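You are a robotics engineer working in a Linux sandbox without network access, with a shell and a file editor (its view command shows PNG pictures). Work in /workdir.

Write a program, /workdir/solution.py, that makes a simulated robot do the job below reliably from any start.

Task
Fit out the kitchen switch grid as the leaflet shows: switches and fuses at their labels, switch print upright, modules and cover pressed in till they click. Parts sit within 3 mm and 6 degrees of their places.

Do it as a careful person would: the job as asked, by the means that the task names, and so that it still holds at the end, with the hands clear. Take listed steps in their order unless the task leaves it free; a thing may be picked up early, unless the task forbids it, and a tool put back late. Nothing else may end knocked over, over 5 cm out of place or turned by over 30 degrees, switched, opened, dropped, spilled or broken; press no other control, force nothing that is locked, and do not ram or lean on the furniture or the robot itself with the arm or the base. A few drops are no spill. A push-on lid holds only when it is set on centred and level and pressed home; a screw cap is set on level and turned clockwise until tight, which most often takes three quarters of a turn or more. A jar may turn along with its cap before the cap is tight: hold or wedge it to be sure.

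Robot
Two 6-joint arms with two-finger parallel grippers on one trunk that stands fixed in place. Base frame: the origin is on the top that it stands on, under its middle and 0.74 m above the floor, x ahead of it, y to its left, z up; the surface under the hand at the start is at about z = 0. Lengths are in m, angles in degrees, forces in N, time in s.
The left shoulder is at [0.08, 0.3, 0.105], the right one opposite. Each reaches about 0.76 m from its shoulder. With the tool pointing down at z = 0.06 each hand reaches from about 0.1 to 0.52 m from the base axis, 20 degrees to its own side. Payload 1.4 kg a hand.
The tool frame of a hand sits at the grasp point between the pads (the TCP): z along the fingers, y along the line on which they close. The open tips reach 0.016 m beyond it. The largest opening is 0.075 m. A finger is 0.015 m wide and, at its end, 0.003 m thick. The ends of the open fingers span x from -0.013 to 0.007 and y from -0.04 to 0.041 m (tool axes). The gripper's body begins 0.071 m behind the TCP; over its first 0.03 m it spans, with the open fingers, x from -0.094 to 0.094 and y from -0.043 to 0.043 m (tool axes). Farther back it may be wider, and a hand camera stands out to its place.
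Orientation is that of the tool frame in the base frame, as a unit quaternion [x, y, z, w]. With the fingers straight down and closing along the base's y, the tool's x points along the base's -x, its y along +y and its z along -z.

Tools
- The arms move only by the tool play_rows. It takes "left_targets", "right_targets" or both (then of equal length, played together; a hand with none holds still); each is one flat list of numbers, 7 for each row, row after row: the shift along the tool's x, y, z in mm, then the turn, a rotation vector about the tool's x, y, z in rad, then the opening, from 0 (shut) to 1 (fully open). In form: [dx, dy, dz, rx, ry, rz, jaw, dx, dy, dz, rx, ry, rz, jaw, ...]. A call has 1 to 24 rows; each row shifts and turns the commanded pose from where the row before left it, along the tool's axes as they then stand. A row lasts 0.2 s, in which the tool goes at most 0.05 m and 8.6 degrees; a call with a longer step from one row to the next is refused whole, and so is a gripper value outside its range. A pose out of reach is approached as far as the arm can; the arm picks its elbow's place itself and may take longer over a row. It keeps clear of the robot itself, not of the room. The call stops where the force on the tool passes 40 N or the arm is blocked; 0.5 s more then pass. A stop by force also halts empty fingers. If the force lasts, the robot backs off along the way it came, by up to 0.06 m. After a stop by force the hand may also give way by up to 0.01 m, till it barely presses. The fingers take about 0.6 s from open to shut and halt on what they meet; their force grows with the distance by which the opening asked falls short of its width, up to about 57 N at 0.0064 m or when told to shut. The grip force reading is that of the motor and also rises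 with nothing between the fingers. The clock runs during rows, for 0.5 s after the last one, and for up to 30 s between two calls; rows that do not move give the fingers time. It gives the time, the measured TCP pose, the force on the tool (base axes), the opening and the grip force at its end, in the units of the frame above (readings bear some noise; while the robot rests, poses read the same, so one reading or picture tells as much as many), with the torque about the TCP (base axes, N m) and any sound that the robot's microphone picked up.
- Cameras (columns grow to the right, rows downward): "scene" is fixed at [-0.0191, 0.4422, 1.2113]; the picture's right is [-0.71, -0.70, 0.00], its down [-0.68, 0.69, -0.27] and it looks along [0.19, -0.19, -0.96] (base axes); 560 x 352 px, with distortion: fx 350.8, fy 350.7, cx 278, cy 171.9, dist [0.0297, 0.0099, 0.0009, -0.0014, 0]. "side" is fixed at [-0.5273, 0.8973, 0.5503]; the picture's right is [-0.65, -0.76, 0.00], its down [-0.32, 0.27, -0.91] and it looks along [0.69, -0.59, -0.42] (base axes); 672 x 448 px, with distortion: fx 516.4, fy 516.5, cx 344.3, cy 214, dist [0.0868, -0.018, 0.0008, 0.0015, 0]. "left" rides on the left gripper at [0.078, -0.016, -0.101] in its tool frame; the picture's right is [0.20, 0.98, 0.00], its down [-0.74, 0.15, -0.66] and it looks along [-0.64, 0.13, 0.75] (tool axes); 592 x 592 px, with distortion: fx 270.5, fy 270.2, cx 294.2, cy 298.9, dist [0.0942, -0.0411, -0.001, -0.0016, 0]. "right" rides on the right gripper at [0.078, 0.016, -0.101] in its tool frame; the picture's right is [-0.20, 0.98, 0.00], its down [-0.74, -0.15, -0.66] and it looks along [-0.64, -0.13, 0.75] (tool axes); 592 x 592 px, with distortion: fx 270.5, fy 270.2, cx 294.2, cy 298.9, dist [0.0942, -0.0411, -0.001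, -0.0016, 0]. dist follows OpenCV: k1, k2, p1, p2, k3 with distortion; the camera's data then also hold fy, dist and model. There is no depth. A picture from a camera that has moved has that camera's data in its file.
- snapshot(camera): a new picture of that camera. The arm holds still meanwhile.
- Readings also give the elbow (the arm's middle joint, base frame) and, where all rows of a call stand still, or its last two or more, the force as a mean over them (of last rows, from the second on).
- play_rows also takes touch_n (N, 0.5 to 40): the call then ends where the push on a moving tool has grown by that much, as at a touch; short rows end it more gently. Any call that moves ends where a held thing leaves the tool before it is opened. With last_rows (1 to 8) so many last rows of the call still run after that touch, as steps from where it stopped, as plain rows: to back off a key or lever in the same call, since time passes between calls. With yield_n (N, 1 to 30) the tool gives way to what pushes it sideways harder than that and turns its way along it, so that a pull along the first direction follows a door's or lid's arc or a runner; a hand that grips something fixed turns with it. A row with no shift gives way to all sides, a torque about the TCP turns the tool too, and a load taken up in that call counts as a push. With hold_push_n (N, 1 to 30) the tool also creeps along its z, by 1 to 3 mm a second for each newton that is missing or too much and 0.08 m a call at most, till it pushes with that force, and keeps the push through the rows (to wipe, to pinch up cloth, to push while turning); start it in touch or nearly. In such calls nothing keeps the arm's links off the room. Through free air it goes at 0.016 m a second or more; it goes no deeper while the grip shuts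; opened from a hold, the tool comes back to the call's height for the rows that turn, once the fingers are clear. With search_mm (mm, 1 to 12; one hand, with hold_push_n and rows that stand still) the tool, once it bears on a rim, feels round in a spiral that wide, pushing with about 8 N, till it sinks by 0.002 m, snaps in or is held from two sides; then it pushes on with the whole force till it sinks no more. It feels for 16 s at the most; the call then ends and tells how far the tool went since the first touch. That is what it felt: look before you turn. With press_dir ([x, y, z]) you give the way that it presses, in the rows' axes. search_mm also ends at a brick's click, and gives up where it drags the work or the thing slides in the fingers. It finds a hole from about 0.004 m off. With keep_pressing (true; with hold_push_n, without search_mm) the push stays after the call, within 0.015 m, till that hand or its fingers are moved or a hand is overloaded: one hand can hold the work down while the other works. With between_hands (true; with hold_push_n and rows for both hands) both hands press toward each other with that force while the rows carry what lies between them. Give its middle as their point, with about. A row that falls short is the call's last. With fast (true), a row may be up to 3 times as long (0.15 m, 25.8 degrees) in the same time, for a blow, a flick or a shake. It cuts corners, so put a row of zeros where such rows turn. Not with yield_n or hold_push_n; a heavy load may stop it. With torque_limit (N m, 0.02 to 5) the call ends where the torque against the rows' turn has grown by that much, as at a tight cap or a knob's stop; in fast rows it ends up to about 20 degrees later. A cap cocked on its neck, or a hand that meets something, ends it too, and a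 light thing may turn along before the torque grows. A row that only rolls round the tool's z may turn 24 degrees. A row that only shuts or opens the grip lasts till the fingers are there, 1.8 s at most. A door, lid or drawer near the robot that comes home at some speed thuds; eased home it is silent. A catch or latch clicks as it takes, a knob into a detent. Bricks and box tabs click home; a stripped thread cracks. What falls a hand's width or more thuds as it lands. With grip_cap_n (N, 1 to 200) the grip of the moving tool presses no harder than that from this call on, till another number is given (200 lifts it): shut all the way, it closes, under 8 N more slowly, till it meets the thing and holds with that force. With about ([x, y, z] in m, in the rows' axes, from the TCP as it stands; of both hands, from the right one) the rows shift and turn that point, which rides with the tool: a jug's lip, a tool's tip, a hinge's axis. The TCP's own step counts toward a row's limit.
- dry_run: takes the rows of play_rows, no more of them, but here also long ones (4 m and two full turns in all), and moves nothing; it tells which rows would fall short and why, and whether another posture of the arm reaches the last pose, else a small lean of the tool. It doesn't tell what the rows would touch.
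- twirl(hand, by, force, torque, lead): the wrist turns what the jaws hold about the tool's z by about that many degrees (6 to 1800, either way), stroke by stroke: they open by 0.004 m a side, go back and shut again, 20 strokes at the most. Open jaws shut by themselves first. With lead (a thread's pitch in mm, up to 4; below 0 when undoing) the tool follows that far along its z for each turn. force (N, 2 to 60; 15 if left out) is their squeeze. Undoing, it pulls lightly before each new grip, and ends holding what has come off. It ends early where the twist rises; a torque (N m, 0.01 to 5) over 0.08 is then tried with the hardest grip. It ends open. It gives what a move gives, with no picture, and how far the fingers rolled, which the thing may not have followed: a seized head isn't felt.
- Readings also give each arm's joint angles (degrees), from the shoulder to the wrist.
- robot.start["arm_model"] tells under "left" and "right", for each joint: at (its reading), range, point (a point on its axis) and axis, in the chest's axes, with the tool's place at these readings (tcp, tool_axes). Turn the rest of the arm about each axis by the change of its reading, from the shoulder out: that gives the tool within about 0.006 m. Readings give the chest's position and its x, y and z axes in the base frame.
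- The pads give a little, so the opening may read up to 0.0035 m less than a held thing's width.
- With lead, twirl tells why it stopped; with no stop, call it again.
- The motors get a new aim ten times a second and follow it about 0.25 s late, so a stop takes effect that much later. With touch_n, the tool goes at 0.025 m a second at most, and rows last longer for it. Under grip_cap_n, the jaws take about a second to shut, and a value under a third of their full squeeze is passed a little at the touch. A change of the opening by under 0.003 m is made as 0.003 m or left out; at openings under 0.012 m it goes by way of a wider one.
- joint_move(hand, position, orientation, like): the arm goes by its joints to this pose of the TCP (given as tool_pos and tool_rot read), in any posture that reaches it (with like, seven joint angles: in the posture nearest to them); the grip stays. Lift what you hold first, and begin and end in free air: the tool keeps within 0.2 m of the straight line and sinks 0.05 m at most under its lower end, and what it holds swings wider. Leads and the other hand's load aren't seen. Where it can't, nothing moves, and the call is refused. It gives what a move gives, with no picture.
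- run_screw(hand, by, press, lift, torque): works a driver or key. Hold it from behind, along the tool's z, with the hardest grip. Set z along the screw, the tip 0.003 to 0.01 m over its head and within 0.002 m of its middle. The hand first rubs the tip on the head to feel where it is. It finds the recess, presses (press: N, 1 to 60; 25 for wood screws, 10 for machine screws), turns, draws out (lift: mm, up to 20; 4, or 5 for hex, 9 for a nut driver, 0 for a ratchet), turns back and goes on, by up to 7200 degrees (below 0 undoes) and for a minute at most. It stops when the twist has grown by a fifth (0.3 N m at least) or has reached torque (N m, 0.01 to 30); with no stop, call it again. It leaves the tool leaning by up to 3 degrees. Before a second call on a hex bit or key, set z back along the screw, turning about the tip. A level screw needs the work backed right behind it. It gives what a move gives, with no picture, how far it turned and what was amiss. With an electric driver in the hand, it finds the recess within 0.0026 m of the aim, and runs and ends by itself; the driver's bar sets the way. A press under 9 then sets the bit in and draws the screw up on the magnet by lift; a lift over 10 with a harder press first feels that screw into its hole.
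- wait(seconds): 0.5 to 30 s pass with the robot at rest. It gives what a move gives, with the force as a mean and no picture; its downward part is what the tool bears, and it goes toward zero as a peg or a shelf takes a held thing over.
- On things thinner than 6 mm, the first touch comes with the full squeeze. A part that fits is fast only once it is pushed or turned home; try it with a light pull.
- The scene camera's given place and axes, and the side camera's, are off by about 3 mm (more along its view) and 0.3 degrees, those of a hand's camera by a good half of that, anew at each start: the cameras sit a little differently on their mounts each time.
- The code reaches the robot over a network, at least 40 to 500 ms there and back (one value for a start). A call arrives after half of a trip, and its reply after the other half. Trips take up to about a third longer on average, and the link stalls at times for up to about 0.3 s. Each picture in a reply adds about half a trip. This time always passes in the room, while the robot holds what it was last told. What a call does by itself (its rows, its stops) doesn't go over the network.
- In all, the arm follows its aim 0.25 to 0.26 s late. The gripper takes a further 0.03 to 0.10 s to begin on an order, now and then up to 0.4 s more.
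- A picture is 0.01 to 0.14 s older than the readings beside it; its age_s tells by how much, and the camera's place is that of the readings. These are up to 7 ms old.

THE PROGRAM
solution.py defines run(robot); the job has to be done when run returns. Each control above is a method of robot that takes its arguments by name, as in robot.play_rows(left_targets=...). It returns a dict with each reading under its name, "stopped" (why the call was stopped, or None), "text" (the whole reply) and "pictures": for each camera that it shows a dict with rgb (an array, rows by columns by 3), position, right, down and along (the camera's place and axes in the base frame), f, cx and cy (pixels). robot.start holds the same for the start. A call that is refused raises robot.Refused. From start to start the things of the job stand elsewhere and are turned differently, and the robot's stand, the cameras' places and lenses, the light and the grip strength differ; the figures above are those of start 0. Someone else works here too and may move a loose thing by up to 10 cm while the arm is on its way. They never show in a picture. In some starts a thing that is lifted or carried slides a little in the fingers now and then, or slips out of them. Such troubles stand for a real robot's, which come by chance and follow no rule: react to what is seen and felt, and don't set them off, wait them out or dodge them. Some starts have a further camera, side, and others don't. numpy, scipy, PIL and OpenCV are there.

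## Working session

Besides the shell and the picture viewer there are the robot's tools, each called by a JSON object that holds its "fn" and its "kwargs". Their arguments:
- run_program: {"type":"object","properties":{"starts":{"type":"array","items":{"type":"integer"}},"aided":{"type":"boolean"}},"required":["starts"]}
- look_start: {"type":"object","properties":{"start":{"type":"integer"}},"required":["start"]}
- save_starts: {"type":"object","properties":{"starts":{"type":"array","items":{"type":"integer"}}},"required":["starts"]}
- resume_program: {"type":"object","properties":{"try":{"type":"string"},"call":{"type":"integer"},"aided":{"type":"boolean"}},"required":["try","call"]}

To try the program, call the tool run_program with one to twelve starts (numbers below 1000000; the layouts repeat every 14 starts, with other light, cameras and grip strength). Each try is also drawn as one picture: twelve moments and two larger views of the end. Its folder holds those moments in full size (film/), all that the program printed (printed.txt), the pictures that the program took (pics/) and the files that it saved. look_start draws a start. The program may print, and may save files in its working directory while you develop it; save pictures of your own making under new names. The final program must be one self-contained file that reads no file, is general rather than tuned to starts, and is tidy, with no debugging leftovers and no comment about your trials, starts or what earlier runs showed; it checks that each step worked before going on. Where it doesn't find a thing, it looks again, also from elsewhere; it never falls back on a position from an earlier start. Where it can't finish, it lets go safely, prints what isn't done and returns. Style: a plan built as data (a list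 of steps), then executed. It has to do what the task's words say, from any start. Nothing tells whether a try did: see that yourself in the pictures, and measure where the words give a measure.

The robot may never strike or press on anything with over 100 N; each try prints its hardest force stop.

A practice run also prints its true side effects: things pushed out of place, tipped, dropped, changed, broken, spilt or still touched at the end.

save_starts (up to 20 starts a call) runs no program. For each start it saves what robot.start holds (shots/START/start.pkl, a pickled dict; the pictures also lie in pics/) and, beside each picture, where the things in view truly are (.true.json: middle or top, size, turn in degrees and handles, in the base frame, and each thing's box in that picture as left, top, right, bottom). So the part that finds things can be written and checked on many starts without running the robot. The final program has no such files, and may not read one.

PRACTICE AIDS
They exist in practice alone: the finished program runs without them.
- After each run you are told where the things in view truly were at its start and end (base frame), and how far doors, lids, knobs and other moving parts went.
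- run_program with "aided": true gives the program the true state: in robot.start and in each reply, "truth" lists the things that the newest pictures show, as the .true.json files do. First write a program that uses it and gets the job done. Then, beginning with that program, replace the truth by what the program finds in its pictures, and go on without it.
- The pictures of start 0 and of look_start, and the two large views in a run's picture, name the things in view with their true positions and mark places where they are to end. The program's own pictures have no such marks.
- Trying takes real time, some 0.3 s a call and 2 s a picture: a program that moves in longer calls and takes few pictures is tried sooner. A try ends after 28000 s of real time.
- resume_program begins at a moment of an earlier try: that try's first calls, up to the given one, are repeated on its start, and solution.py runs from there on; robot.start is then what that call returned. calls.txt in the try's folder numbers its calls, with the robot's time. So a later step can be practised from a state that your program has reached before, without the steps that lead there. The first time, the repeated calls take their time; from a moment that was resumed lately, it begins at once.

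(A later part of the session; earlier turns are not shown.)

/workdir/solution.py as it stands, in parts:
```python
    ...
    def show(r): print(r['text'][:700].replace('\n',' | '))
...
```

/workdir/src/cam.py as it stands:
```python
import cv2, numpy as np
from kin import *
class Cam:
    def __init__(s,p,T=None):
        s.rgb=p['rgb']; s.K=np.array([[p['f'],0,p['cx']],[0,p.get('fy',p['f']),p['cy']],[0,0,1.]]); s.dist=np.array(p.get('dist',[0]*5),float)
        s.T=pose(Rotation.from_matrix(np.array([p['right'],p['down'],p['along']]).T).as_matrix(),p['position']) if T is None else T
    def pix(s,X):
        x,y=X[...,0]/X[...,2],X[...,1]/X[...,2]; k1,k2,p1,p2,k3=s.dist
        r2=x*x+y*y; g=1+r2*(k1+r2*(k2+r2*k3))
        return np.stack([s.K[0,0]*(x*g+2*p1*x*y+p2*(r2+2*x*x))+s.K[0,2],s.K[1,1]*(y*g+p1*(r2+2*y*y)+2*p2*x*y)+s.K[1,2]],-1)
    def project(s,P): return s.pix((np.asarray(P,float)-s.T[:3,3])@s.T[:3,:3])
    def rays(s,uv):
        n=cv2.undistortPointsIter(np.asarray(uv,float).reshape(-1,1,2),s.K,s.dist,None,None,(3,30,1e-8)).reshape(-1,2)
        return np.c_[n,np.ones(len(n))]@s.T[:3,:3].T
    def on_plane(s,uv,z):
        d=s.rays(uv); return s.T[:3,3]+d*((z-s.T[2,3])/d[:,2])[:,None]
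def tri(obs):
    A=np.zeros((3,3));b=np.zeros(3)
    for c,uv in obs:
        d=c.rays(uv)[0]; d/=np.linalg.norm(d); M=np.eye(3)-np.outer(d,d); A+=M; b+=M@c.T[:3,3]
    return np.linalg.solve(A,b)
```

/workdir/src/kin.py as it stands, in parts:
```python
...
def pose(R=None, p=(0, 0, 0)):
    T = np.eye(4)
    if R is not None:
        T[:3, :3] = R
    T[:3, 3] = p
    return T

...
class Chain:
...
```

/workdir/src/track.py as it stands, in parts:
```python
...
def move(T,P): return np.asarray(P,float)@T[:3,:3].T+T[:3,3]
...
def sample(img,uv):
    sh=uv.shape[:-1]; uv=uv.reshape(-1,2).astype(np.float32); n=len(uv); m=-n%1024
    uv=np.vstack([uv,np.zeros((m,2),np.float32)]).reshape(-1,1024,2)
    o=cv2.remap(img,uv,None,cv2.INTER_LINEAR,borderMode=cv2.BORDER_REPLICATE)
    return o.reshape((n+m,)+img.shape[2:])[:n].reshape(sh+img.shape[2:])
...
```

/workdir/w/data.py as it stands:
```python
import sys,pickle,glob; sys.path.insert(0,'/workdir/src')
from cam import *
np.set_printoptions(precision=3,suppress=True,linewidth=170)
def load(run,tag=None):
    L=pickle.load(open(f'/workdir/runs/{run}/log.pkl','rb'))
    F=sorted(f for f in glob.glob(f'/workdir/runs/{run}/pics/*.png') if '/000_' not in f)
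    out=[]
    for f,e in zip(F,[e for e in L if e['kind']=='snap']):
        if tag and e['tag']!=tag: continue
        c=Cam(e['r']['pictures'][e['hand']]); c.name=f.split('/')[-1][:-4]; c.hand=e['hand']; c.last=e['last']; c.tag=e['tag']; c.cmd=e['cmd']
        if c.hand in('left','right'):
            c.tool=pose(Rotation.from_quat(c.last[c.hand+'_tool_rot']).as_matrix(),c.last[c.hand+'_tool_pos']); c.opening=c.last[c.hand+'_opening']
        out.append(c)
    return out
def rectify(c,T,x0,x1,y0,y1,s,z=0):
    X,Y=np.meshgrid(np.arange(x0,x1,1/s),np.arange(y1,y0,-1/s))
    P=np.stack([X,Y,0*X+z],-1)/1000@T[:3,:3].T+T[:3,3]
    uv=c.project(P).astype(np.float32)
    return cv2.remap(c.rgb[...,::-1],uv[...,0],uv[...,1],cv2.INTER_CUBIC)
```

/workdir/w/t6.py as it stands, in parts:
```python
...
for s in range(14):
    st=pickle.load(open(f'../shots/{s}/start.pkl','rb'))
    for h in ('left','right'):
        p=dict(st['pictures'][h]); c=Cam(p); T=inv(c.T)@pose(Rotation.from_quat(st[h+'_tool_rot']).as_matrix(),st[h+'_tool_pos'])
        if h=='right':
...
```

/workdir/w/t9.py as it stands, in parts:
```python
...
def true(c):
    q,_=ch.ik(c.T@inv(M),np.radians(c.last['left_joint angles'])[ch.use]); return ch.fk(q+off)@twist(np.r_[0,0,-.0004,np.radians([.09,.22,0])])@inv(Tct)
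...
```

View /workdir/w/a.png

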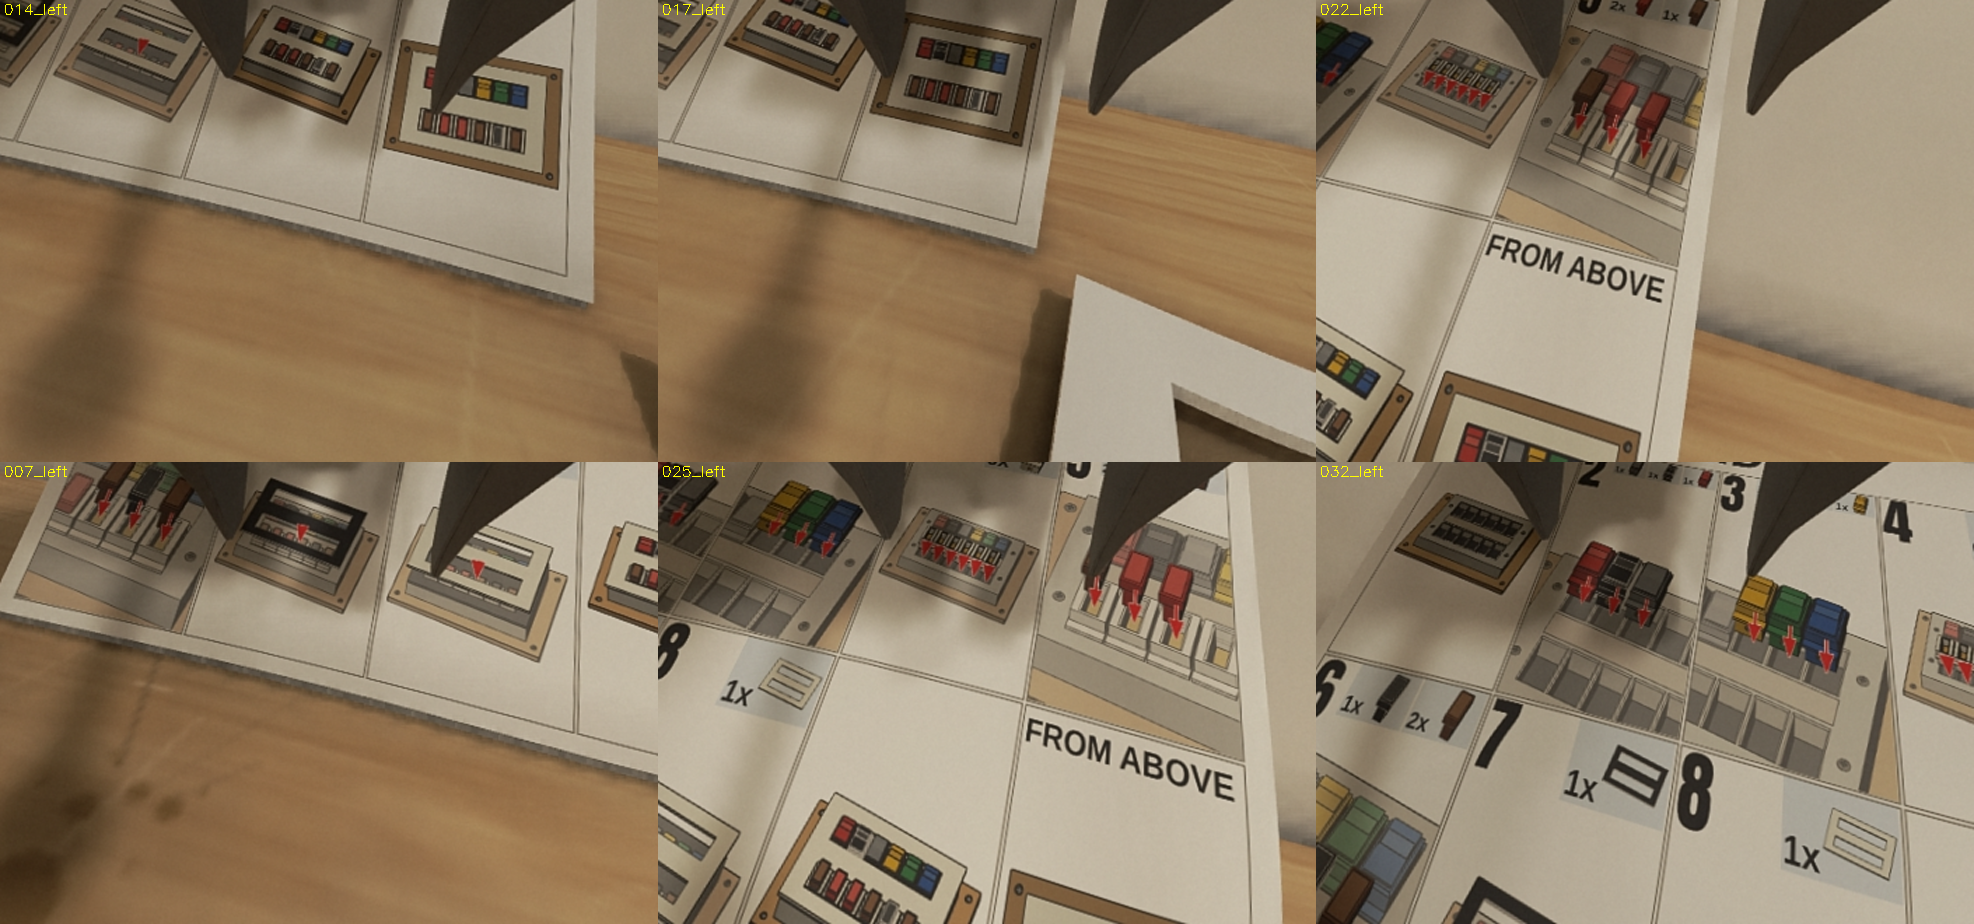

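```bash
cd /workdir/w && cat > t12.py <<'E'
from models import *
import json
S={}
def lg(a): 
    l=np.log(a.astype(np.float32)+8); return np.stack([l.mean(-1),l[...,0]-l[...,1],l[...,1]-l[...,2]],-1)
for s in range(14):
    st=pickle.load(open(f'../shots/{s}/start.pkl','rb'))
    th=json.load(open(f'../shots/{s}/pics/000_scene.true.json'))['things']
    for cam in ('scene','side'):
        c=Cam(st['pictures'][cam]); F=lg(c.rgb)
        y0=np.mean([t['centre'][1] for t in th])
        X,Y=np.meshgrid(np.linspace(.05,.45,40),np.linspace(-.4,.5,60)+y0)
        v=sample(F,c.project(np.stack([X,Y,0*X],-1))).reshape(-1,3); w=np.median(v,0)
        m=(abs(v[:,1:]-w[1:])<.12).all(1); w=np.median(v[m],0)
        print(s,cam,w,v[m].std(0),m.mean().round(2))
        for t in th:
            n=t['name'].split()[0]; p=np.array(t['centre']); T=pose(rot([0,0,np.radians(t['yaw'])]),p)
            if n=='locking': P=[(x,0,.002) for x in (-.05,0,.05)]
            elif 'carrier' in t['name']: P=[(x,y,.008) for x in (-.004,.004) for y in (-.01,.01)]
            else: P=[(x,y,z) for x in (-.008,.008) for y in (-.012,.012) for z in (-.005,.008)]
            S.setdefault((n,cam),[]).append(sample(F,c.project(move(T,P)))-w)
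for k,v in sorted(S.items()):
    v=np.vstack(v); print(k,np.percentile(v,[25,50,75],axis=0).T.round(2).tolist().__repr__().replace('0000000','')[:200] if 0 else [np.percentile(v[:,i],[20,50,80]).round(2) for i in range(3)])
E
python t12.py
```

```text
0 scene [4.789 0.25  0.369] [0.3   0.031 0.038] 0.72
0 side [4.699 0.221 0.379] [0.393 0.037 0.049] 0.64
1 scene [4.974 0.179 0.341] [0.299 0.04  0.04 ] 0.7
1 side [4.743 0.187 0.327] [0.387 0.041 0.046] 0.6
2 scene [4.944 0.085 0.311] [0.3   0.037 0.039] 0.69
2 side [4.83  0.143 0.329] [0.366 0.04  0.051] 0.62
3 scene [4.872 0.163 0.294] [0.373 0.043 0.053] 0.66
3 side [4.786 0.249 0.373] [0.309 0.039 0.055] 0.53
4 scene [4.713 0.181 0.301] [0.297 0.028 0.035] 0.72
4 side [4.66  0.187 0.29 ] [0.332 0.039 0.053] 0.6
5 scene [4.723 0.148 0.26 ] [0.302 0.031 0.036] 0.7
5 side [4.708 0.154 0.286] [0.404 0.038 0.048] 0.61
6 scene [5.017 0.089 0.277] [0.293 0.032 0.041] 0.71
6 side [4.981 0.1   0.277] [0.36  0.035 0.049] 0.54
7 scene [4.878 0.174 0.318] [0.27  0.034 0.037] 0.72
7 side [5.062 0.17  0.299] [0.424 0.034 0.043] 0.62
8 scene [4.786 0.207 0.294] [0.287 0.03  0.031] 0.72
8 side [4.708 0.204 0.287] [0.367 0.031 0.039] 0.6
9 scene [4.659 0.195 0.313] [0.279 0.029 0.038] 0.69
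9 side [4.592 0.21  0.324] [0.407 0.041 0.055] 0.61
10 scene [4.79  0.15  0.322] [0.272 0.035 0.035] 0.72
10 side [4.765 0.139 0.331] [0.354 0.045 0.069] 0.54
11 scene [4.693 0.178 0.321] [0.301 0.03  0.036] 0.72
11 side [4.512 0.142 0.277] [0.57  0.057 0.079] 0.65
12 scene [4.925 0.216 0.332] [0.254 0.032 0.034] 0.74
12 side [4.694 0.194 0.327] [0.388 0.037 0.047] 0.6
13 scene [4.795 0.211 0.365] [0.25  0.03  0.035] 0.69
13 side [4.703 0.17  0.346] [0.413 0.038 0.047] 0.64
('five', 'scene') [array([-0.6 , -0.25, -0.02]), array([-0.13, -0.06,  0.  ]), array([-0.22, -0.1 , -0.01])]
('five', 'side') [array([-1.14, -0.99, -0.55]), array([-0.08, -0.03,  0.01]), array([-0.17, -0.09, -0.  ])]
('fridge', 'scene') [array([-0.56, -0.45, -0.3 ]), array([-0.62, -0.49, -0.19]), array([0.03, 0.09, 0.11])]
('fridge', 'side') [array([-0.85, -0.69, -0.43]), array([-0.65, -0.57, -0.36]), array([0.09, 0.17, 0.22])]
('fuse', 'scene') [array([-0.19,  0.29,  0.44]), array([-0.15, -0.13, -0.06]), array([-0.25, -0.22, -0.09])]
('fuse', 'side') [array([-0.16,  0.16,  0.38]), array([-0.14, -0.11, -0.06]), array([-0.23, -0.18, -0.11])]
('hob', 'scene') [array([-0.96, -0.79, -0.37]), array([-0.13, -0.06, -0.01]), array([-0.24, -0.13, -0.05])]
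('hob', 'side') [array([-1.34, -1.05, -0.67]), array([-0.13, -0.06, -0.01]), array([-0.23, -0.13, -0.02])]
('hood', 'scene') [array([-0.34, -0.22, -0.11]), array([-0.16, -0.14, -0.07]), array([-0.27, -0.25, -0.14])]
('hood', 'side') [array([-0.47, -0.3 , -0.09]), array([-0.16, -0.12, -0.07]), array([-0.26, -0.24, -0.18])]
('locking', 'scene') [array([-1.05, -0.9 , -0.78]), array([-0.15, -0.13, -0.11]), array([-0.25, -0.24, -0.21])]
('locking', 'side') [array([-0.86, -0.71, -0.45]), array([-0.15, -0.14, -0.11]), array([-0.26, -0.24, -0.22])]
('microwave', 'scene') [array([-0.35, -0.2 , -0.13]), array([0.01, 0.03, 0.05]), array([0.34, 0.64, 0.83])]
('microwave', 'side') [array([-0.57, -0.39, -0.13]), array([0.04, 0.09, 0.11]), array([0.61, 0.95, 1.12])]
('oven', 'scene') [array([-0.66, -0.53, -0.37]), array([0.27, 0.51, 0.7 ]), array([-0.14, -0.07, -0.01])]
('oven', 'side') [array([-1.03, -0.82, -0.52]), array([0.47, 0.7 , 0.82]), array([-0.16, -0.04,  0.05])]
('thirteen', 'scene') [array([-0.47, -0.12,  0.06]), array([0.03, 0.07, 0.13]), array([-0.09, -0.  ,  0.06])]
('thirteen', 'side') [array([-0.91, -0.71, -0.3 ]), array([0.09, 0.21, 0.25]), array([-0.  ,  0.16,  0.25])]
('three', 'scene') [array([-0.26, -0.04,  0.11]), array([0.2 , 0.3 , 0.44]), array([-0.19, -0.09,  0.02])]
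('three', 'side') [array([-0.76, -0.61, -0.16]), array([0.44, 0.72, 0.81]), array([-0.11, -0.03,  0.05])]
('washer', 'scene') [array([-0.76, -0.55, -0.33]), array([-0.44, -0.34, -0.16]), array([-0.69, -0.6 , -0.39])]
('washer', 'side') [array([-0.88, -0.66, -0.44]), array([-0.45, -0.33, -0.14]), array([-0.7 , -0.61, -0.31])]
```

```bash
cd /workdir/w && cat > t13.py <<'E'
from data import *
st=pickle.load(open('../shots/0/start.pkl','rb')); 
np.set_printoptions(precision=5)
for h in ('left','right'):
    ch=Chain(st,h); print(st['arm_model'][h])
    T,J,A,P=ch.fk(np.radians([0,0,90,90,90,0]),True); print(T);print(A);print(P)
L=pickle.load(open('../runs/007_start0/log.pkl','rb'));ch=Chain(st,'left')
for e in L[-19:-5]:
    l=e['last']; q=np.radians(l['left_joint angles'])[ch.use]; qc,_=ch.ik(e['cmd'],q); J=ch.fk(q,True)[1]
    tau=-J.T@np.r_[l['left_contact_force'],l['left_wrist_torque']]
    print(np.degrees(qc-q).round(2),tau.round(2),(tau/(qc-q)).round(0))
print(st.keys())
E
python t13.py
```

```text
{'at': [0.38, 24.92, 0.0, 72.69, 82.79, 89.59, 0.58], 'range': [[-148.0, 173.0], [-88.0, 118.0], [0.0, 0.0], [2.0, 175.0], [-88.0, 88.0], [2.0, 178.0], [-118.0, 118.0]], 'point': [[0.06, 0.3, -0.0409], [0.08, 0.2998, 0.0], [0.08, 0.2998, 0.0], [0.1912, 0.2991, 0.2395], [0.442, 0.2975, 0.2665], [0.481, 0.2972, 0.1922], [0.4412, 0.2972, 0.1572]], 'axis': [[0.0, 0.0, -1.0], [0.0066, 1.0, 0.0], [0.0, 0.0, 0.0], [0.0066, 1.0, 0.0], [0.0066, 1.0, 0.0], [1.0, -0.0066, -0.007], [0.007, 0.0071, 1.0]], 'slides': [False, False, False, False, False, False, False], 'tcp': [0.3963, 0.2962, 0.0265], 'tool_axes': [[-1.0, -0.0036, 0.007], [-0.0036, 1.0, -0.007], [-0.007, -0.0071, -1.0]]}
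[[-1.      -0.00008  0.00004  0.28094]
 [-0.00008  1.       0.00005  0.30016]
 [-0.00004  0.00005 -1.       0.18881]
 [ 0.       0.       0.       1.     ]]
[[ 0.       0.      -1.     ]
 [-0.00003  1.       0.     ]
 [-0.00003  1.       0.     ]
 [-0.00003  1.       0.     ]
 [ 1.       0.00003 -0.00002]
 [-0.00003 -0.00001  1.     ]]
[[0.06    0.3001  0.0642 ]
 [0.08    0.30003 0.1051 ]
 [0.07994 0.30007 0.36916]
 [0.32496 0.30013 0.42913]
 [0.36448 0.30009 0.35511]
 [0.32492 0.30008 0.31983]]
{'at': [0.5, 24.86, 0.0, 73.44, 82.87, 89.72, 0.55], 'range': [[-148.0, 173.0], [-88.0, 118.0], [0.0, 0.0], [2.0, 175.0], [-88.0, 88.0], [2.0, 178.0], [-118.0, 118.0]], 'point': [[0.06, -0.3, -0.0409], [0.08, -0.2998, 0.0], [0.08, -0.2998, 0.0], [0.191, -0.2988, 0.2396], [0.4421, -0.2967, 0.2635], [0.4801, -0.2964, 0.1887], [0.4398, -0.2965, 0.1543]], 'axis': [[0.0, 0.0, 1.0], [-0.0086, 1.0, 0.0], [0.0, 0.0, 0.0], [-0.0086, 1.0, 0.0], [-0.0086, 1.0, 0.0], [-0.9998, -0.0086, 0.0205], [-0.0206, 0.0047, -0.9998]], 'slides': [False, False, False, False, False, False, False], 'tcp': [0.3932, -0.2959, 0.0242], 'tool_axes': [[-0.9998, 0.0009, 0.0206], [0.001, 1.0, 0.0047], [-0.0206, 0.0047, -0.9998]]}
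[[-1.       0.00003 -0.00014  0.28102]
 [ 0.00003  1.      -0.      -0.29993]
 [ 0.00014 -0.      -1.       0.18881]
 [ 0.       0.       0.       1.     ]]
[[ 0.       0.       1.     ]
 [ 0.00013  1.       0.     ]
 [ 0.00013  1.      -0.     ]
 [ 0.00013  1.      -0.     ]
 [-1.       0.00013  0.00008]
 [-0.00014 -0.00001 -1.     ]]
[[ 0.06    -0.2999   0.0642 ]
 [ 0.08    -0.29987  0.1051 ]
 [ 0.07999 -0.29983  0.36916]
 [ 0.32502 -0.29992  0.42906]
 [ 0.36454 -0.29995  0.35505]
 [ 0.32495 -0.29987  0.31984]]
[ 0.17  1.4   4.52 -6.72  0.3  -0.04] [-0.15 -0.23 -0.12  0.07  0.07 -0.01] [-50. -10.  -2.  -1.  13.  11.]
[ 0.17 -0.36  0.05 -0.29  0.3  -0.04] [ 0.38  0.05  0.49  0.44 -0.18 -0.03] [130.  -7. 605. -88. -36.  39.]
[ 0.17  0.74  0.02 -0.26  0.3  -0.04] [-0.48 -0.02  0.07  0.07  0.23 -0.09] [-164.   -2.  175.  -16.   45.  129.]
[ 0.17  1.    0.12 -0.42  0.3  -0.04] [-0.1   0.53  0.47  0.05  0.13 -0.06] [-35.  31. 225.  -7.  25.  86.]
[ 0.17  0.95  0.18 -0.44  0.3  -0.04] [ 0.12  0.52  0.74  0.3  -0.01 -0.05] [ 41.  31. 230. -40.  -3.  79.]
[ 0.17  0.93  0.22 -0.45  0.3  -0.14] [ 0.09  0.59  0.23 -0.23 -0.01 -0.  ] [32. 36. 59. 30. -2.  1.]
[ 0.17  1.22  0.84 -1.46  0.3  -0.14] [ 0.31  1.81  1.46  0.04 -0.02 -0.04] [107.  85.  99.  -2.  -5.  16.]
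[ 0.17  1.63  1.34 -2.47  0.3  -0.14] [ 0.37  2.84  2.03 -0.15  0.02 -0.06] [127. 100.  87.   3.   5.  25.]
[ 0.17  2.15  1.71 -3.27  0.3  -0.14] [ 0.46  4.05  3.05 -0.1   0.06 -0.02] [160. 108. 102.   2.  12.   7.]
[ 0.07  2.6   2.26 -4.16  0.3  -0.14] [ 0.39  4.52  2.74 -0.66  0.12  0.01] [337. 100.  69.   9.  22.  -5.]
[ 0.17  3.16  2.59 -4.95  0.5  -0.04] [ 0.46  5.81  3.98 -0.46  0.18 -0.01] [158. 105.  88.   5.  21.  16.]
[ 0.17  3.83  2.8  -5.64  0.5  -0.04] [ 0.52  6.44  4.28 -0.59  0.16 -0.04] [180.  96.  87.   6.  19.  58.]
[ 0.27  5.14  3.25 -7.09  0.8   0.06] [ 0.83  7.59  4.65 -1.07  0.14  0.03] [177.  85.  82.   9.  10.  32.]
[ 0.47  6.3   3.81 -8.82  1.1   0.16] [ 1.15  8.77  5.16 -1.42  0.08  0.08] [141.  80.  77.   9.   4.  29.]
dict_keys(['stopped', 'text', 't', 'left_tool_pos', 'left_tool_rot', 'left_contact_force', 'left_wrist_torque', 'left_opening', 'left_finger_force', 'left_joint angles', 'left_elbow', 'right_tool_pos', 'right_tool_rot', 'right_contact_force', 'right_wrist_torque', 'right_opening', 'right_finger_force', 'right_joint angles', 'right_elbow', 'chest position', 'chest axes', 'pictures', 'arm_model'])
```

```bash
mkdir -p /workdir/parts && cd /workdir/parts && cat > 10_geometry.py <<'E'
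"""Fits out the kitchen switch grid as its leaflet shows.

Parts are found by colour and measured by fitting edge models to the hand cameras' pictures. The same
fits calibrate the arms. Lengths are in m, except the drawings of the things, which are in mm.
"""
import itertools
from collections import namedtuple
from functools import cached_property

import cv2
import numpy as np
from scipy.spatial import ConvexHull
from scipy.spatial.transform import Rotation

MM = 1e-3
DEG = np.pi / 180


class Trouble(Exception):
    """A step did not go as intended."""


# ---------------------------------------------------------------- geometry

def skew(v):
    return np.array([[0, -v[2], v[1]], [v[2], 0, -v[0]], [-v[1], v[0], 0.0]])


def rot(v):
    return cv2.Rodrigues(np.asarray(v, float))[0]


def rotvec(R):
    return Rotation.from_matrix(R).as_rotvec()


def pose(R=None, p=(0, 0, 0)):
    T = np.eye(4)
    T[:3, 3] = p
    if R is not None:
        T[:3, :3] = R
    return T


def shift(x=0, y=0, z=0):
    return pose(p=(x, y, z))


def turn(x=0, y=0, z=0):
    return pose(rot((x, y, z)))


def inv(T):
    return pose(T[:3, :3].T, -T[:3, :3].T @ T[:3, 3])


def move(T, points):
    return np.asarray(points, float) @ T[:3, :3].T + T[:3, 3]


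def twist(x):
    return pose(rot(x[3:]), x[:3])


def untwist(T):
    return np.r_[T[:3, 3], rotvec(T[:3, :3])]


def adjoint(T):
    R = T[:3, :3]
    return np.block([[R, skew(T[:3, 3]) @ R], [np.zeros((3, 3)), R]])


def spread(*sigma):
    """Covariance of a pose from three deviations in mm and three in degrees."""
    return np.diag(np.r_[np.array(sigma[:3]) * MM, np.array(sigma[3:]) * DEG] ** 2)


def carried(cov, T):
    """A pose covariance as seen from the frame in which its own frame stands at T."""
    return adjoint(T) @ cov @ adjoint(T).T


def yaw_of(T):
    return np.arctan2(T[1, 0], T[0, 0])


def apart(A, B):
    """Distance and angle between two poses."""
    x = untwist(inv(A) @ B)
    return np.linalg.norm(x[:3]), np.linalg.norm(x[3:])


E
cat > 20_shapes.py <<'E'
# ---------------------------------------------------------------- drawings of the things (mm)

def ring(a, b, z, x=0, y=0):
    return [(x - a, y - b, z), (x + a, y - b, z), (x + a, y + b, z), (x - a, y + b, z)]


class Shape:
    """Convex solids, which hide what lies behind them, and short pieces of the edges that show."""

    def __init__(self):
        self.corners, self.solids = [], []
        self.points, self.steps, self.weights = np.zeros((0, 3)), np.zeros((0, 3)), np.zeros(0)

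    def line(self, a, b, weight=1.0, piece=3.0):
        a, b = np.array(a, float), np.array(b, float)
        n = max(1, round(np.linalg.norm(b - a) / piece))
        self.points = np.vstack([self.points, (a + np.outer((np.arange(n) + 0.5) / n, b - a)) * MM])
        self.steps = np.vstack([self.steps, np.tile((b - a) * MM / n, (n, 1))])
        self.weights = np.r_[self.weights, [weight] * n]

    def loop(self, points, weight=1.0):
        for a, b in zip(points, points[1:] + points[:1]):
            self.line(a, b, weight)

    def solid(self, points):
        points = np.array(points, float) * MM
        self.corners.append(points)
        self.solids.append(np.unique(ConvexHull(points).equations.round(7), axis=0))

    def block(self, low, top, weights=(1, 1, 1)):
        """A solid between two rings; weights are those of its lower, upright and upper edges."""
        self.solid(low + top)
        if weights[0]:
            self.loop(low, weights[0])
        for a, b in zip(low, top) if weights[1] else ():
            self.line(a, b, weights[1])
        if weights[2]:
            self.loop(top, weights[2])

    def plus(self, other, T, weight=1.0):
        both = Shape()
        both.corners = self.corners + [move(T, c) for c in other.corners]
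        both.solids = self.solids + other.placed(T)
        both.points = np.vstack([self.points, move(T, other.points)])
        both.steps = np.vstack([self.steps, other.steps @ T[:3, :3].T])
        both.weights = np.r_[self.weights, other.weights * weight]
        return both

    def placed(self, T):
        return [planes @ inv(T) for planes in self.solids]


PITCH, ROW = 26, 34                  # the grid's slots
GRID_TOP = 42                        # over the bench
BODY, FLANGE, HEAD = 20, 22.5, 34    # heights on a module
STEM = 20                            # of a fuse carrier
RAILS = 16                           # on which frame and cover lie


def draw_fingers(opening):
    s = Shape()
    for side in (1, -1):
        def at(*points):
            return [(x, side * (y + opening / 2 / MM), z) for x, y, z in points]
        tip = at((5.9, 0, 16), (5.9, 3, 16), (-6.4, 3, 15.3), (-6.4, 0, 15.3))
        knee = at((6.2, 1, -11.3), (6.2, 7.7, -11.3), (-28.6, 7.7, -11.3), (-28.6, 1, -11.3))
        root = at((6.8, 2.6, -58), (6.8, 26.5, -58), (-67.5, 26.5, -58), (-67.5, 2.6, -58))
        back, belly = at((6.5, 18.5, -38), (-52.5, 2.1, -40))
        s.solid(tip + knee)
        s.solid(knee + root)
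        s.line(tip[0], tip[1], 3, piece=1.5)
        for a, b in ((tip[0], tip[3]), (tip[1], knee[1]), (knee[1], back), (tip[3], belly)):
            s.line(a, b, piece=1.5)
    s.solid(ring(40, 90, -56, -25) + ring(40, 90, -150, -25))
    return s


def draw_grid():
    """Origin in the middle of the top; x runs along the rows as the labels read, y towards the switches."""
    s = Shape()
    half_x, half_y, slot_x, slot_y, lead, deep = 100, 70, 10.93, 19.4, 1.12, 1.66
    for a, b in zip(ring(half_x, half_y, 0), ring(half_x, half_y, -30)):
        s.line(a, b, 0.5)
    s.loop(ring(half_x, half_y, 0))
    s.loop(ring(half_x, half_y, -30), 0.2)
    s.solid(ring(half_x, half_y, -3) + ring(half_x, half_y, -30))
    columns = (np.arange(6) - 2.5) * PITCH
    xs = [-half_x] + [x + d for x in columns for d in (-slot_x, slot_x)] + [half_x]
    ys = [-half_y] + [y + d for y in (-ROW, ROW) for d in (-slot_y, slot_y)] + [half_y]
    walls = [(x0, x1, -half_y, half_y) for x0, x1 in zip(xs[::2], xs[1::2])]
    walls += [(-half_x, half_x, y0, y1) for y0, y1 in zip(ys[::2], ys[1::2])]
    for x0, x1, y0, y1 in walls:
        a, b, x, y = (x1 - x0) / 2, (y1 - y0) / 2, (x0 + x1) / 2, (y0 + y1) / 2
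        s.solid(ring(a - lead, b - lead, 0, x, y) + ring(a, b, -deep, x, y) + ring(a, b, -30, x, y))
    for x in columns:
        for y in (-ROW, ROW):
            s.loop(ring(slot_x, slot_y, -deep, x, y), 0.7)
            s.loop(ring(slot_x + lead, slot_y + lead, 0, x, y), 0.3)
        s.loop(ring(12.06, 5.05, 0.25, x, 5.45))
    s.line((-78, -10.5, 0.25), (78, -10.5, 0.25))
    for side in (-1, 1):
        s.line((78 * side, -10.5, 0.25), (78 * side, 0, 0.25))
        for y in (-ROW, ROW):
            s.loop([(89 * side + 4 * np.cos(a), y + 4 * np.sin(a), 0) for a in np.arange(8) * np.pi / 4])
    return s


def draw_module():
    s = Shape()
    s.block(ring(10.5, 19, 0), ring(10.5, 19, BODY), (1, 1, 0))
    s.block(ring(12.45, 23, BODY), ring(12.45, 23, FLANGE))
    return s


def draw_switch():
    """The rocker's raised, printed half lies towards y."""
    s = draw_module()
    s.block(ring(11.9, 17.1, FLANGE), ring(11.9, 17.1, HEAD - 1.3), (0.2, 1, 0.6))
    s.block(ring(11.9, 17.1, HEAD - 1.3), ring(10.6, 15.8, HEAD), (0, 0, 0.6))
    s.block(ring(9.6, 14.2, HEAD), ring(9.6, 14.2, 35.3)[:2] + ring(9.6, 14.2, 38.5)[2:], (0.2, 1, 1))
    return s


def draw_holder():
    s = draw_module()
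    s.block(ring(11.9, 17.1, FLANGE), ring(11.9, 17.1, HEAD), (0.2, 1, 1))
    s.solids.pop()
    s.solid(ring(11.9, 17.1, FLANGE) + ring(11.9, 17.1, HEAD - 2))
    for side in (-1, 1):
        s.solid(ring(2.7, 17.1, HEAD, 9.2 * side) + ring(3.25, 17.1, HEAD - 1.5, 8.65 * side))
        s.solid(ring(11.9, 1, HEAD, 0, 16.1 * side) + ring(11.9, 1.6, HEAD - 1.5, 0, 15.5 * side))
    s.loop(ring(5.4, 13.9, HEAD - 1.5))
    s.loop(ring(6.5, 15.1, HEAD), 0.5)
    return s


def draw_carrier():
    s = Shape()
    s.block(ring(5, 13.5, 0), ring(5, 13.5, STEM), (0.5, 0.7, 0))
    s.block(ring(8, 15.5, STEM), ring(8, 15.5, 30))
    return s


def draw_plate(half_x, half_y, thick):
    s = Shape()
    window_x, window_y = 77.8, 17.8
    for a, b, y in ((half_x, half_y, 0), (window_x, window_y, ROW), (window_x, window_y, -ROW)):
        s.loop(ring(a, b, thick, 0, y))
        s.loop(ring(a, b, 0, 0, y), 0.7)
    bars = [(half_x, ROW - window_y, 0, 0)]
    for side in (-1, 1):
        bars.append((half_x, (half_y - ROW - window_y) / 2, 0, side * (half_y + ROW + window_y) / 2))
        bars.append(((half_x - window_x) / 2, half_y, side * (half_x + window_x) / 2, 0))
    for a, b, x, y in bars:
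        s.solid(ring(a, b, 0, x, y) + ring(a, b, thick, x, y))
    return s


E
cat > 30_vision.py <<'E'
# ---------------------------------------------------------------- seeing

# Ranges of log brightness, red over green and green over blue, each relative to the bench's wood.
COLOURS = {
    "wood": ((-1.3, 0.5), (-0.06, 0.08), (-0.08, 0.14)),
    "red": ((-1.8, 0.4), (0.42, 2.0), (-0.35, 0.25)),
    "brown": ((-1.7, 0.1), (0.12, 0.38), (-0.15, 0.35)),
    "yellow": ((-1.4, 0.5), (-0.15, 0.25), (0.45, 2.5)),
    "green": ((-1.8, 0.3), (-1.3, -0.33), (-0.15, 0.6)),
    "blue": ((-1.8, 0.3), (-0.9, -0.18), (-1.3, -0.44)),
    "black": ((-3.0, -0.7), (-0.24, -0.03), (-0.38, -0.1)),
    "grey": ((-1.1, 0.05), (-0.24, -0.06), (-0.36, -0.14)),
    "white": ((-0.45, 1.2), (-0.24, -0.06), (-0.36, -0.13)),
    "plain": ((-3.0, 1.2), (-0.24, -0.05), (-0.38, -0.12)),
}
COLOUR_FADE = np.array([0.15, 0.04, 0.04], np.float32)

Fit = namedtuple("Fit", "T info score")


def sample(image, uv):
    flat = uv.reshape(-1, 2).astype(np.float32)
    padded = np.vstack([flat, np.zeros((-len(flat) % 1024, 2), np.float32)]).reshape(-1, 1024, 2)
    out = cv2.remap(image, padded, None, cv2.INTER_LINEAR, borderMode=cv2.BORDER_REPLICATE)
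    return out.reshape((-1,) + image.shape[2:])[:len(flat)].reshape(uv.shape[:-1] + image.shape[2:])


def hidden(points, eye, solids, grow):
    """Which points have one of the solids, grown by so much, between them and the eye."""
    out = np.zeros(len(points), bool)
    for planes in solids:
        a = planes[:, :3] @ points.T + (planes[:, 3:] - grow)
        b = planes[:, :3] @ eye[:, None] + (planes[:, 3:] - grow)
        cut = a / np.where(a == b, 1, a - b)
        enter = np.where((a > 0) & (b <= 0), cut, 0).max(0)
        leave = np.where((a <= 0) & (b > 0), cut, 1).min(0)
        out |= (enter < leave) & ~((a > 0) & (b > 0)).any(0)
    return out


def edge_field(image, blur):
    """Per pixel, how clearly an edge runs there, as the cosine and sine of twice its normal's angle."""
    soft = cv2.GaussianBlur(image, (0, 0), blur)
    gain = blur / 8 / (4 + 0.05 * soft.mean(2, keepdims=True))
    gx, gy = cv2.Sobel(soft, -1, 1, 0) * gain, cv2.Sobel(soft, -1, 0, 1) * gain
    xx, xy, yy = (gx * gx).sum(2), (gx * gy).sum(2), (gy * gy).sum(2)
    return np.stack([xx - yy, 2 * xy], -1) / (xx + yy + 0.5)[..., None]


def edge_code(along):
    """What edge_field reads on an edge that runs this way."""
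    x, y = along[..., 0], along[..., 1]
    return np.stack([y * y - x * x, -2 * x * y], -1) / (x * x + y * y + 1e-12)[..., None]


def camera_pose(picture):
    axes = np.array([picture["right"], picture["down"], picture["along"]]).T
    return pose(Rotation.from_matrix(axes).as_matrix(), picture["position"])


class View:
    """A picture, the camera's pose T and the solids (in the camera's frame) that stand in its way."""

    def __init__(self, picture, T=None, blockers=()):
        self.rgb = np.asarray(picture["rgb"])
        self.focal = np.array([picture["f"], picture.get("fy", picture["f"])])
        self.centre = np.array([picture["cx"], picture["cy"]])
        self.dist = picture.get("dist", (0,) * 5)
        self.T = camera_pose(picture) if T is None else T
        self.blockers = list(blockers)
        self.fields = {}

    @cached_property
    def image(self):
        return cv2.GaussianBlur(self.rgb.astype(np.float32), (0, 0), 0.6)

    @cached_property
    def wood(self):
        lattice = np.stack(np.meshgrid(np.linspace(0.03, 0.5, 40), np.linspace(-0.8, 0.8, 120), [0]), -1)
        points = move(inv(self.T), lattice.reshape(-1, 3))
        points = points[self.sees(points)]
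        points = points[np.argsort(np.linalg.norm(points, axis=1))[:1500]]
        tones = self.tones(sample(self.image, self.pixels(points)), 0) if len(points) else np.zeros((0, 3))
        tones = tones[(tones[:, 2] > 0.2) & (tones[:, 2] < 0.6) & (tones[:, 1] < 0.36)]
        if len(tones) < 10:
            return np.array([4.8, 0.19, 0.33], np.float32)
        return np.r_[np.percentile(tones[:, 0], 65), np.median(tones[:, 1:], 0)].astype(np.float32)

    def tones(self, rgb, reference=None):
        log = np.log(rgb + 8)
        tones = np.stack([log.mean(-1), log[..., 0] - log[..., 1], log[..., 1] - log[..., 2]], -1)
        return tones - (self.wood if reference is None else reference)

    def likeness(self, rgb, colour):
        low, high = np.array(COLOURS[colour], np.float32).T
        tones = self.tones(rgb)
        return np.exp(-0.5 * (((tones - np.clip(tones, low, high)) / COLOUR_FADE) ** 2).sum(-1))

    def field(self, colour, blur):
        """The blurred likeness to a colour or, for None, the edge field."""
        if (colour, blur) not in self.fields:
            self.fields[colour, blur] = (edge_field(self.image, blur) if colour is None else
                                         cv2.GaussianBlur(self.likeness(self.image, colour), (0, 0), blur))
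        return self.fields[colour, blur]

    def pixels(self, points):
        x, y = (np.clip(points[..., k] / np.maximum(points[..., 2], 1e-3), -1.4, 1.4) for k in (0, 1))
        k1, k2, p1, p2, k3 = self.dist
        r2 = x * x + y * y
        g = 1 + r2 * (k1 + r2 * (k2 + r2 * k3))
        return np.stack([x * g + 2 * p1 * x * y + p2 * (r2 + 2 * x * x),
                         y * g + p1 * (r2 + 2 * y * y) + 2 * p2 * x * y], -1) * self.focal + self.centre

    def sees(self, points):
        uv = self.pixels(points)
        seen = (points[:, 2] > 0.02) & (uv > 3).all(1) & (uv < np.array(self.rgb.shape[1::-1]) - 4).all(1)
        seen[seen] = ~hidden(points[seen], np.zeros(3), self.blockers, 1 * MM)
        return seen

    def shown(self, shape, T):
        """The numbers of the edge pieces that show when the shape stands at T in the camera's frame."""
        index = np.flatnonzero(self.sees(move(T, shape.points)) & (shape.weights > 0))
        return index[~hidden(shape.points[index], inv(T)[:3, 3], shape.solids, -0.15 * MM)]

    def edges_near(self, uv, along, reach):
        """Normals of the given edge pieces, and offsets and strengths of the picture's edges along them."""
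        normal = along[:, ::-1] * (-1, 1) / (np.linalg.norm(along, axis=1, keepdims=True) + 1e-9)
        offsets = np.arange(-reach - 1, reach + 1.01, 0.5)
        spots = (uv[:, None, None] + offsets[:, None, None] * normal[:, None, None]
                 + np.linspace(-0.4, 0.4, 5)[:, None] * along[:, None, None])
        profile = sample(self.image, spots).mean(2)
        slope = np.linalg.norm(profile[:, 2:] - profile[:, :-2], axis=2) / np.sqrt(3)
        before, here, after = slope[:, :-2], slope[:, 1:-1], slope[:, 2:]
        strength = np.maximum(here - 0.8, 0) / (1.5 + 0.03 * profile[:, 2:-2].mean(2))
        strength *= (here > before) & (here >= after)
        offsets = offsets[2:-2] + 0.25 * (before - after) / np.minimum(before - 2 * here + after, -1e-6)
        best = np.argsort(-strength, axis=1)[:, :4]
        strength = np.take_along_axis(strength, best, 1)
        return normal, np.where(strength > 0, np.take_along_axis(offsets, best, 1), 0), strength / (1 + strength)

    def refine(self, shape, T, prior, cov, stages=((4, 1.5), (2.5, 0.8), (2, 0.5))):
        """Fits the shape's edges to the picture from T on, given a prior pose and its covariance."""
        stiffness = np.linalg.inv(cov)
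        for reach, sigma in stages:
            index = self.shown(shape, T)
            if len(index) < 12:
                return Fit(prior, np.zeros((6, 6)), 0.0)
            points, steps = shape.points[index], shape.steps[index]
            uv = self.pixels(move(T, points))
            along = self.pixels(move(T, points + steps / 2)) - self.pixels(move(T, points - steps / 2))
            normal, offsets, strength = self.edges_near(uv, along, reach)
            weights = shape.weights[index] * np.minimum(1, np.linalg.norm(along, axis=1) / 5)
            J = np.stack([((self.pixels(move(T @ twist(d), points)) - uv) * normal).sum(1) / 1e-5
                          for d in np.eye(6) * 1e-5], 1)
            x, gone = np.zeros(6), untwist(inv(prior) @ T)
            for _ in range(6):
                share = strength * np.exp(-0.5 * ((offsets - (J @ x)[:, None]) / sigma) ** 2)
                share *= (weights / (4 * sigma ** 2) / (share.sum(1) + 0.15))[:, None]
                info = J.T @ (J * share.sum(1)[:, None])
                x = np.linalg.solve(info + stiffness, J.T @ (share * offsets).sum(1) - stiffness @ gone)
            T = T @ twist(x)
        matched = (strength * np.exp(-0.5 * ((offsets - (J @ x)[:, None]) / 0.7) ** 2)).max(1)
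        return Fit(T, info, matched @ weights / weights.sum())

    def search(self, shape, T, cov, paint=(), blurs=(3, 2, 1.5, 1, 1), tries=400):
        """Random search, coarse to fine, for the pose near T at which edges and paint match best."""
        index = self.shown(shape, T)
        if len(index) < 12:
            return T
        index = index[np.linspace(0, len(index) - 1, min(200, len(index))).astype(int)]
        points, steps, weights = shape.points[index], shape.steps[index], shape.weights[index]
        paint = [(colour, spots[self.sees(move(T, spots))]) for colour, spots in paint]
        random, mean = np.random.default_rng(0), np.zeros(6)
        for k, blur in enumerate(blurs):
            x = random.multivariate_normal(mean, cov, tries * (1 if k else 3), method="eigh")
            x[0] = mean
            R = (T[:3, :3] @ Rotation.from_rotvec(x[:, 3:]).as_matrix()).transpose(0, 2, 1)
            origin = move(T, x[:, :3])[:, None]
            uv = self.pixels(points @ R + origin)
            code = edge_code(self.pixels((points + steps) @ R + origin) - uv)
            score = (sample(self.field(None, blur), uv) * code).sum(-1) @ weights / weights.sum()
            for colour, spots in paint:
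                if len(spots):
                    score += sample(self.field(colour, blur), self.pixels(spots @ R + origin)).mean(1) / 3
            order = np.argsort(-score)
            mean, cov = x[order[:10]].mean(0), 0.25 * cov + 0.8 * np.cov(x[order[:tries // 20]].T)
        return T @ twist(mean)

    def track(self, shape, T, cov, paint=(), **search):
        """The better of two fits: one from T itself and one from where a search leads."""
        starts = (T, self.search(shape, T, cov, paint, **search))
        return max((self.refine(shape, start, T, cov) for start in starts), key=lambda fit: fit.score)

    def plan(self, middle, half, step):
        """The picture laid flat on the level plane through a point (rows along y), and where it is seen."""
        xs, ys = (np.arange(-round(h / step), round(h / step) + 1) * step for h in np.broadcast_to(half, 2))
        points = move(inv(self.T), np.stack(np.meshgrid(xs, ys, [0]), -1).reshape(-1, 3) + middle)
        flat = sample(self.image, self.pixels(points)).reshape(len(ys), len(xs), 3)
        return flat, self.sees(points).reshape(flat.shape[:2])


E
cat > /workdir/build.py <<'E'
import glob,sys
src=''.join(open(f).read() for f in sorted(glob.glob('/workdir/parts/[0-9]*.py')))
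open('/workdir/src/sol.py','w').write(src)
if 'final' in sys.argv: open('/workdir/solution.py','w').write(src)
else: open('/workdir/solution.py','w').write("import sys; sys.path.insert(0,'/workdir/src')\nfrom harness import run\n")
print(src.count('\n'),'lines')
E
```

```text
(no output)
```

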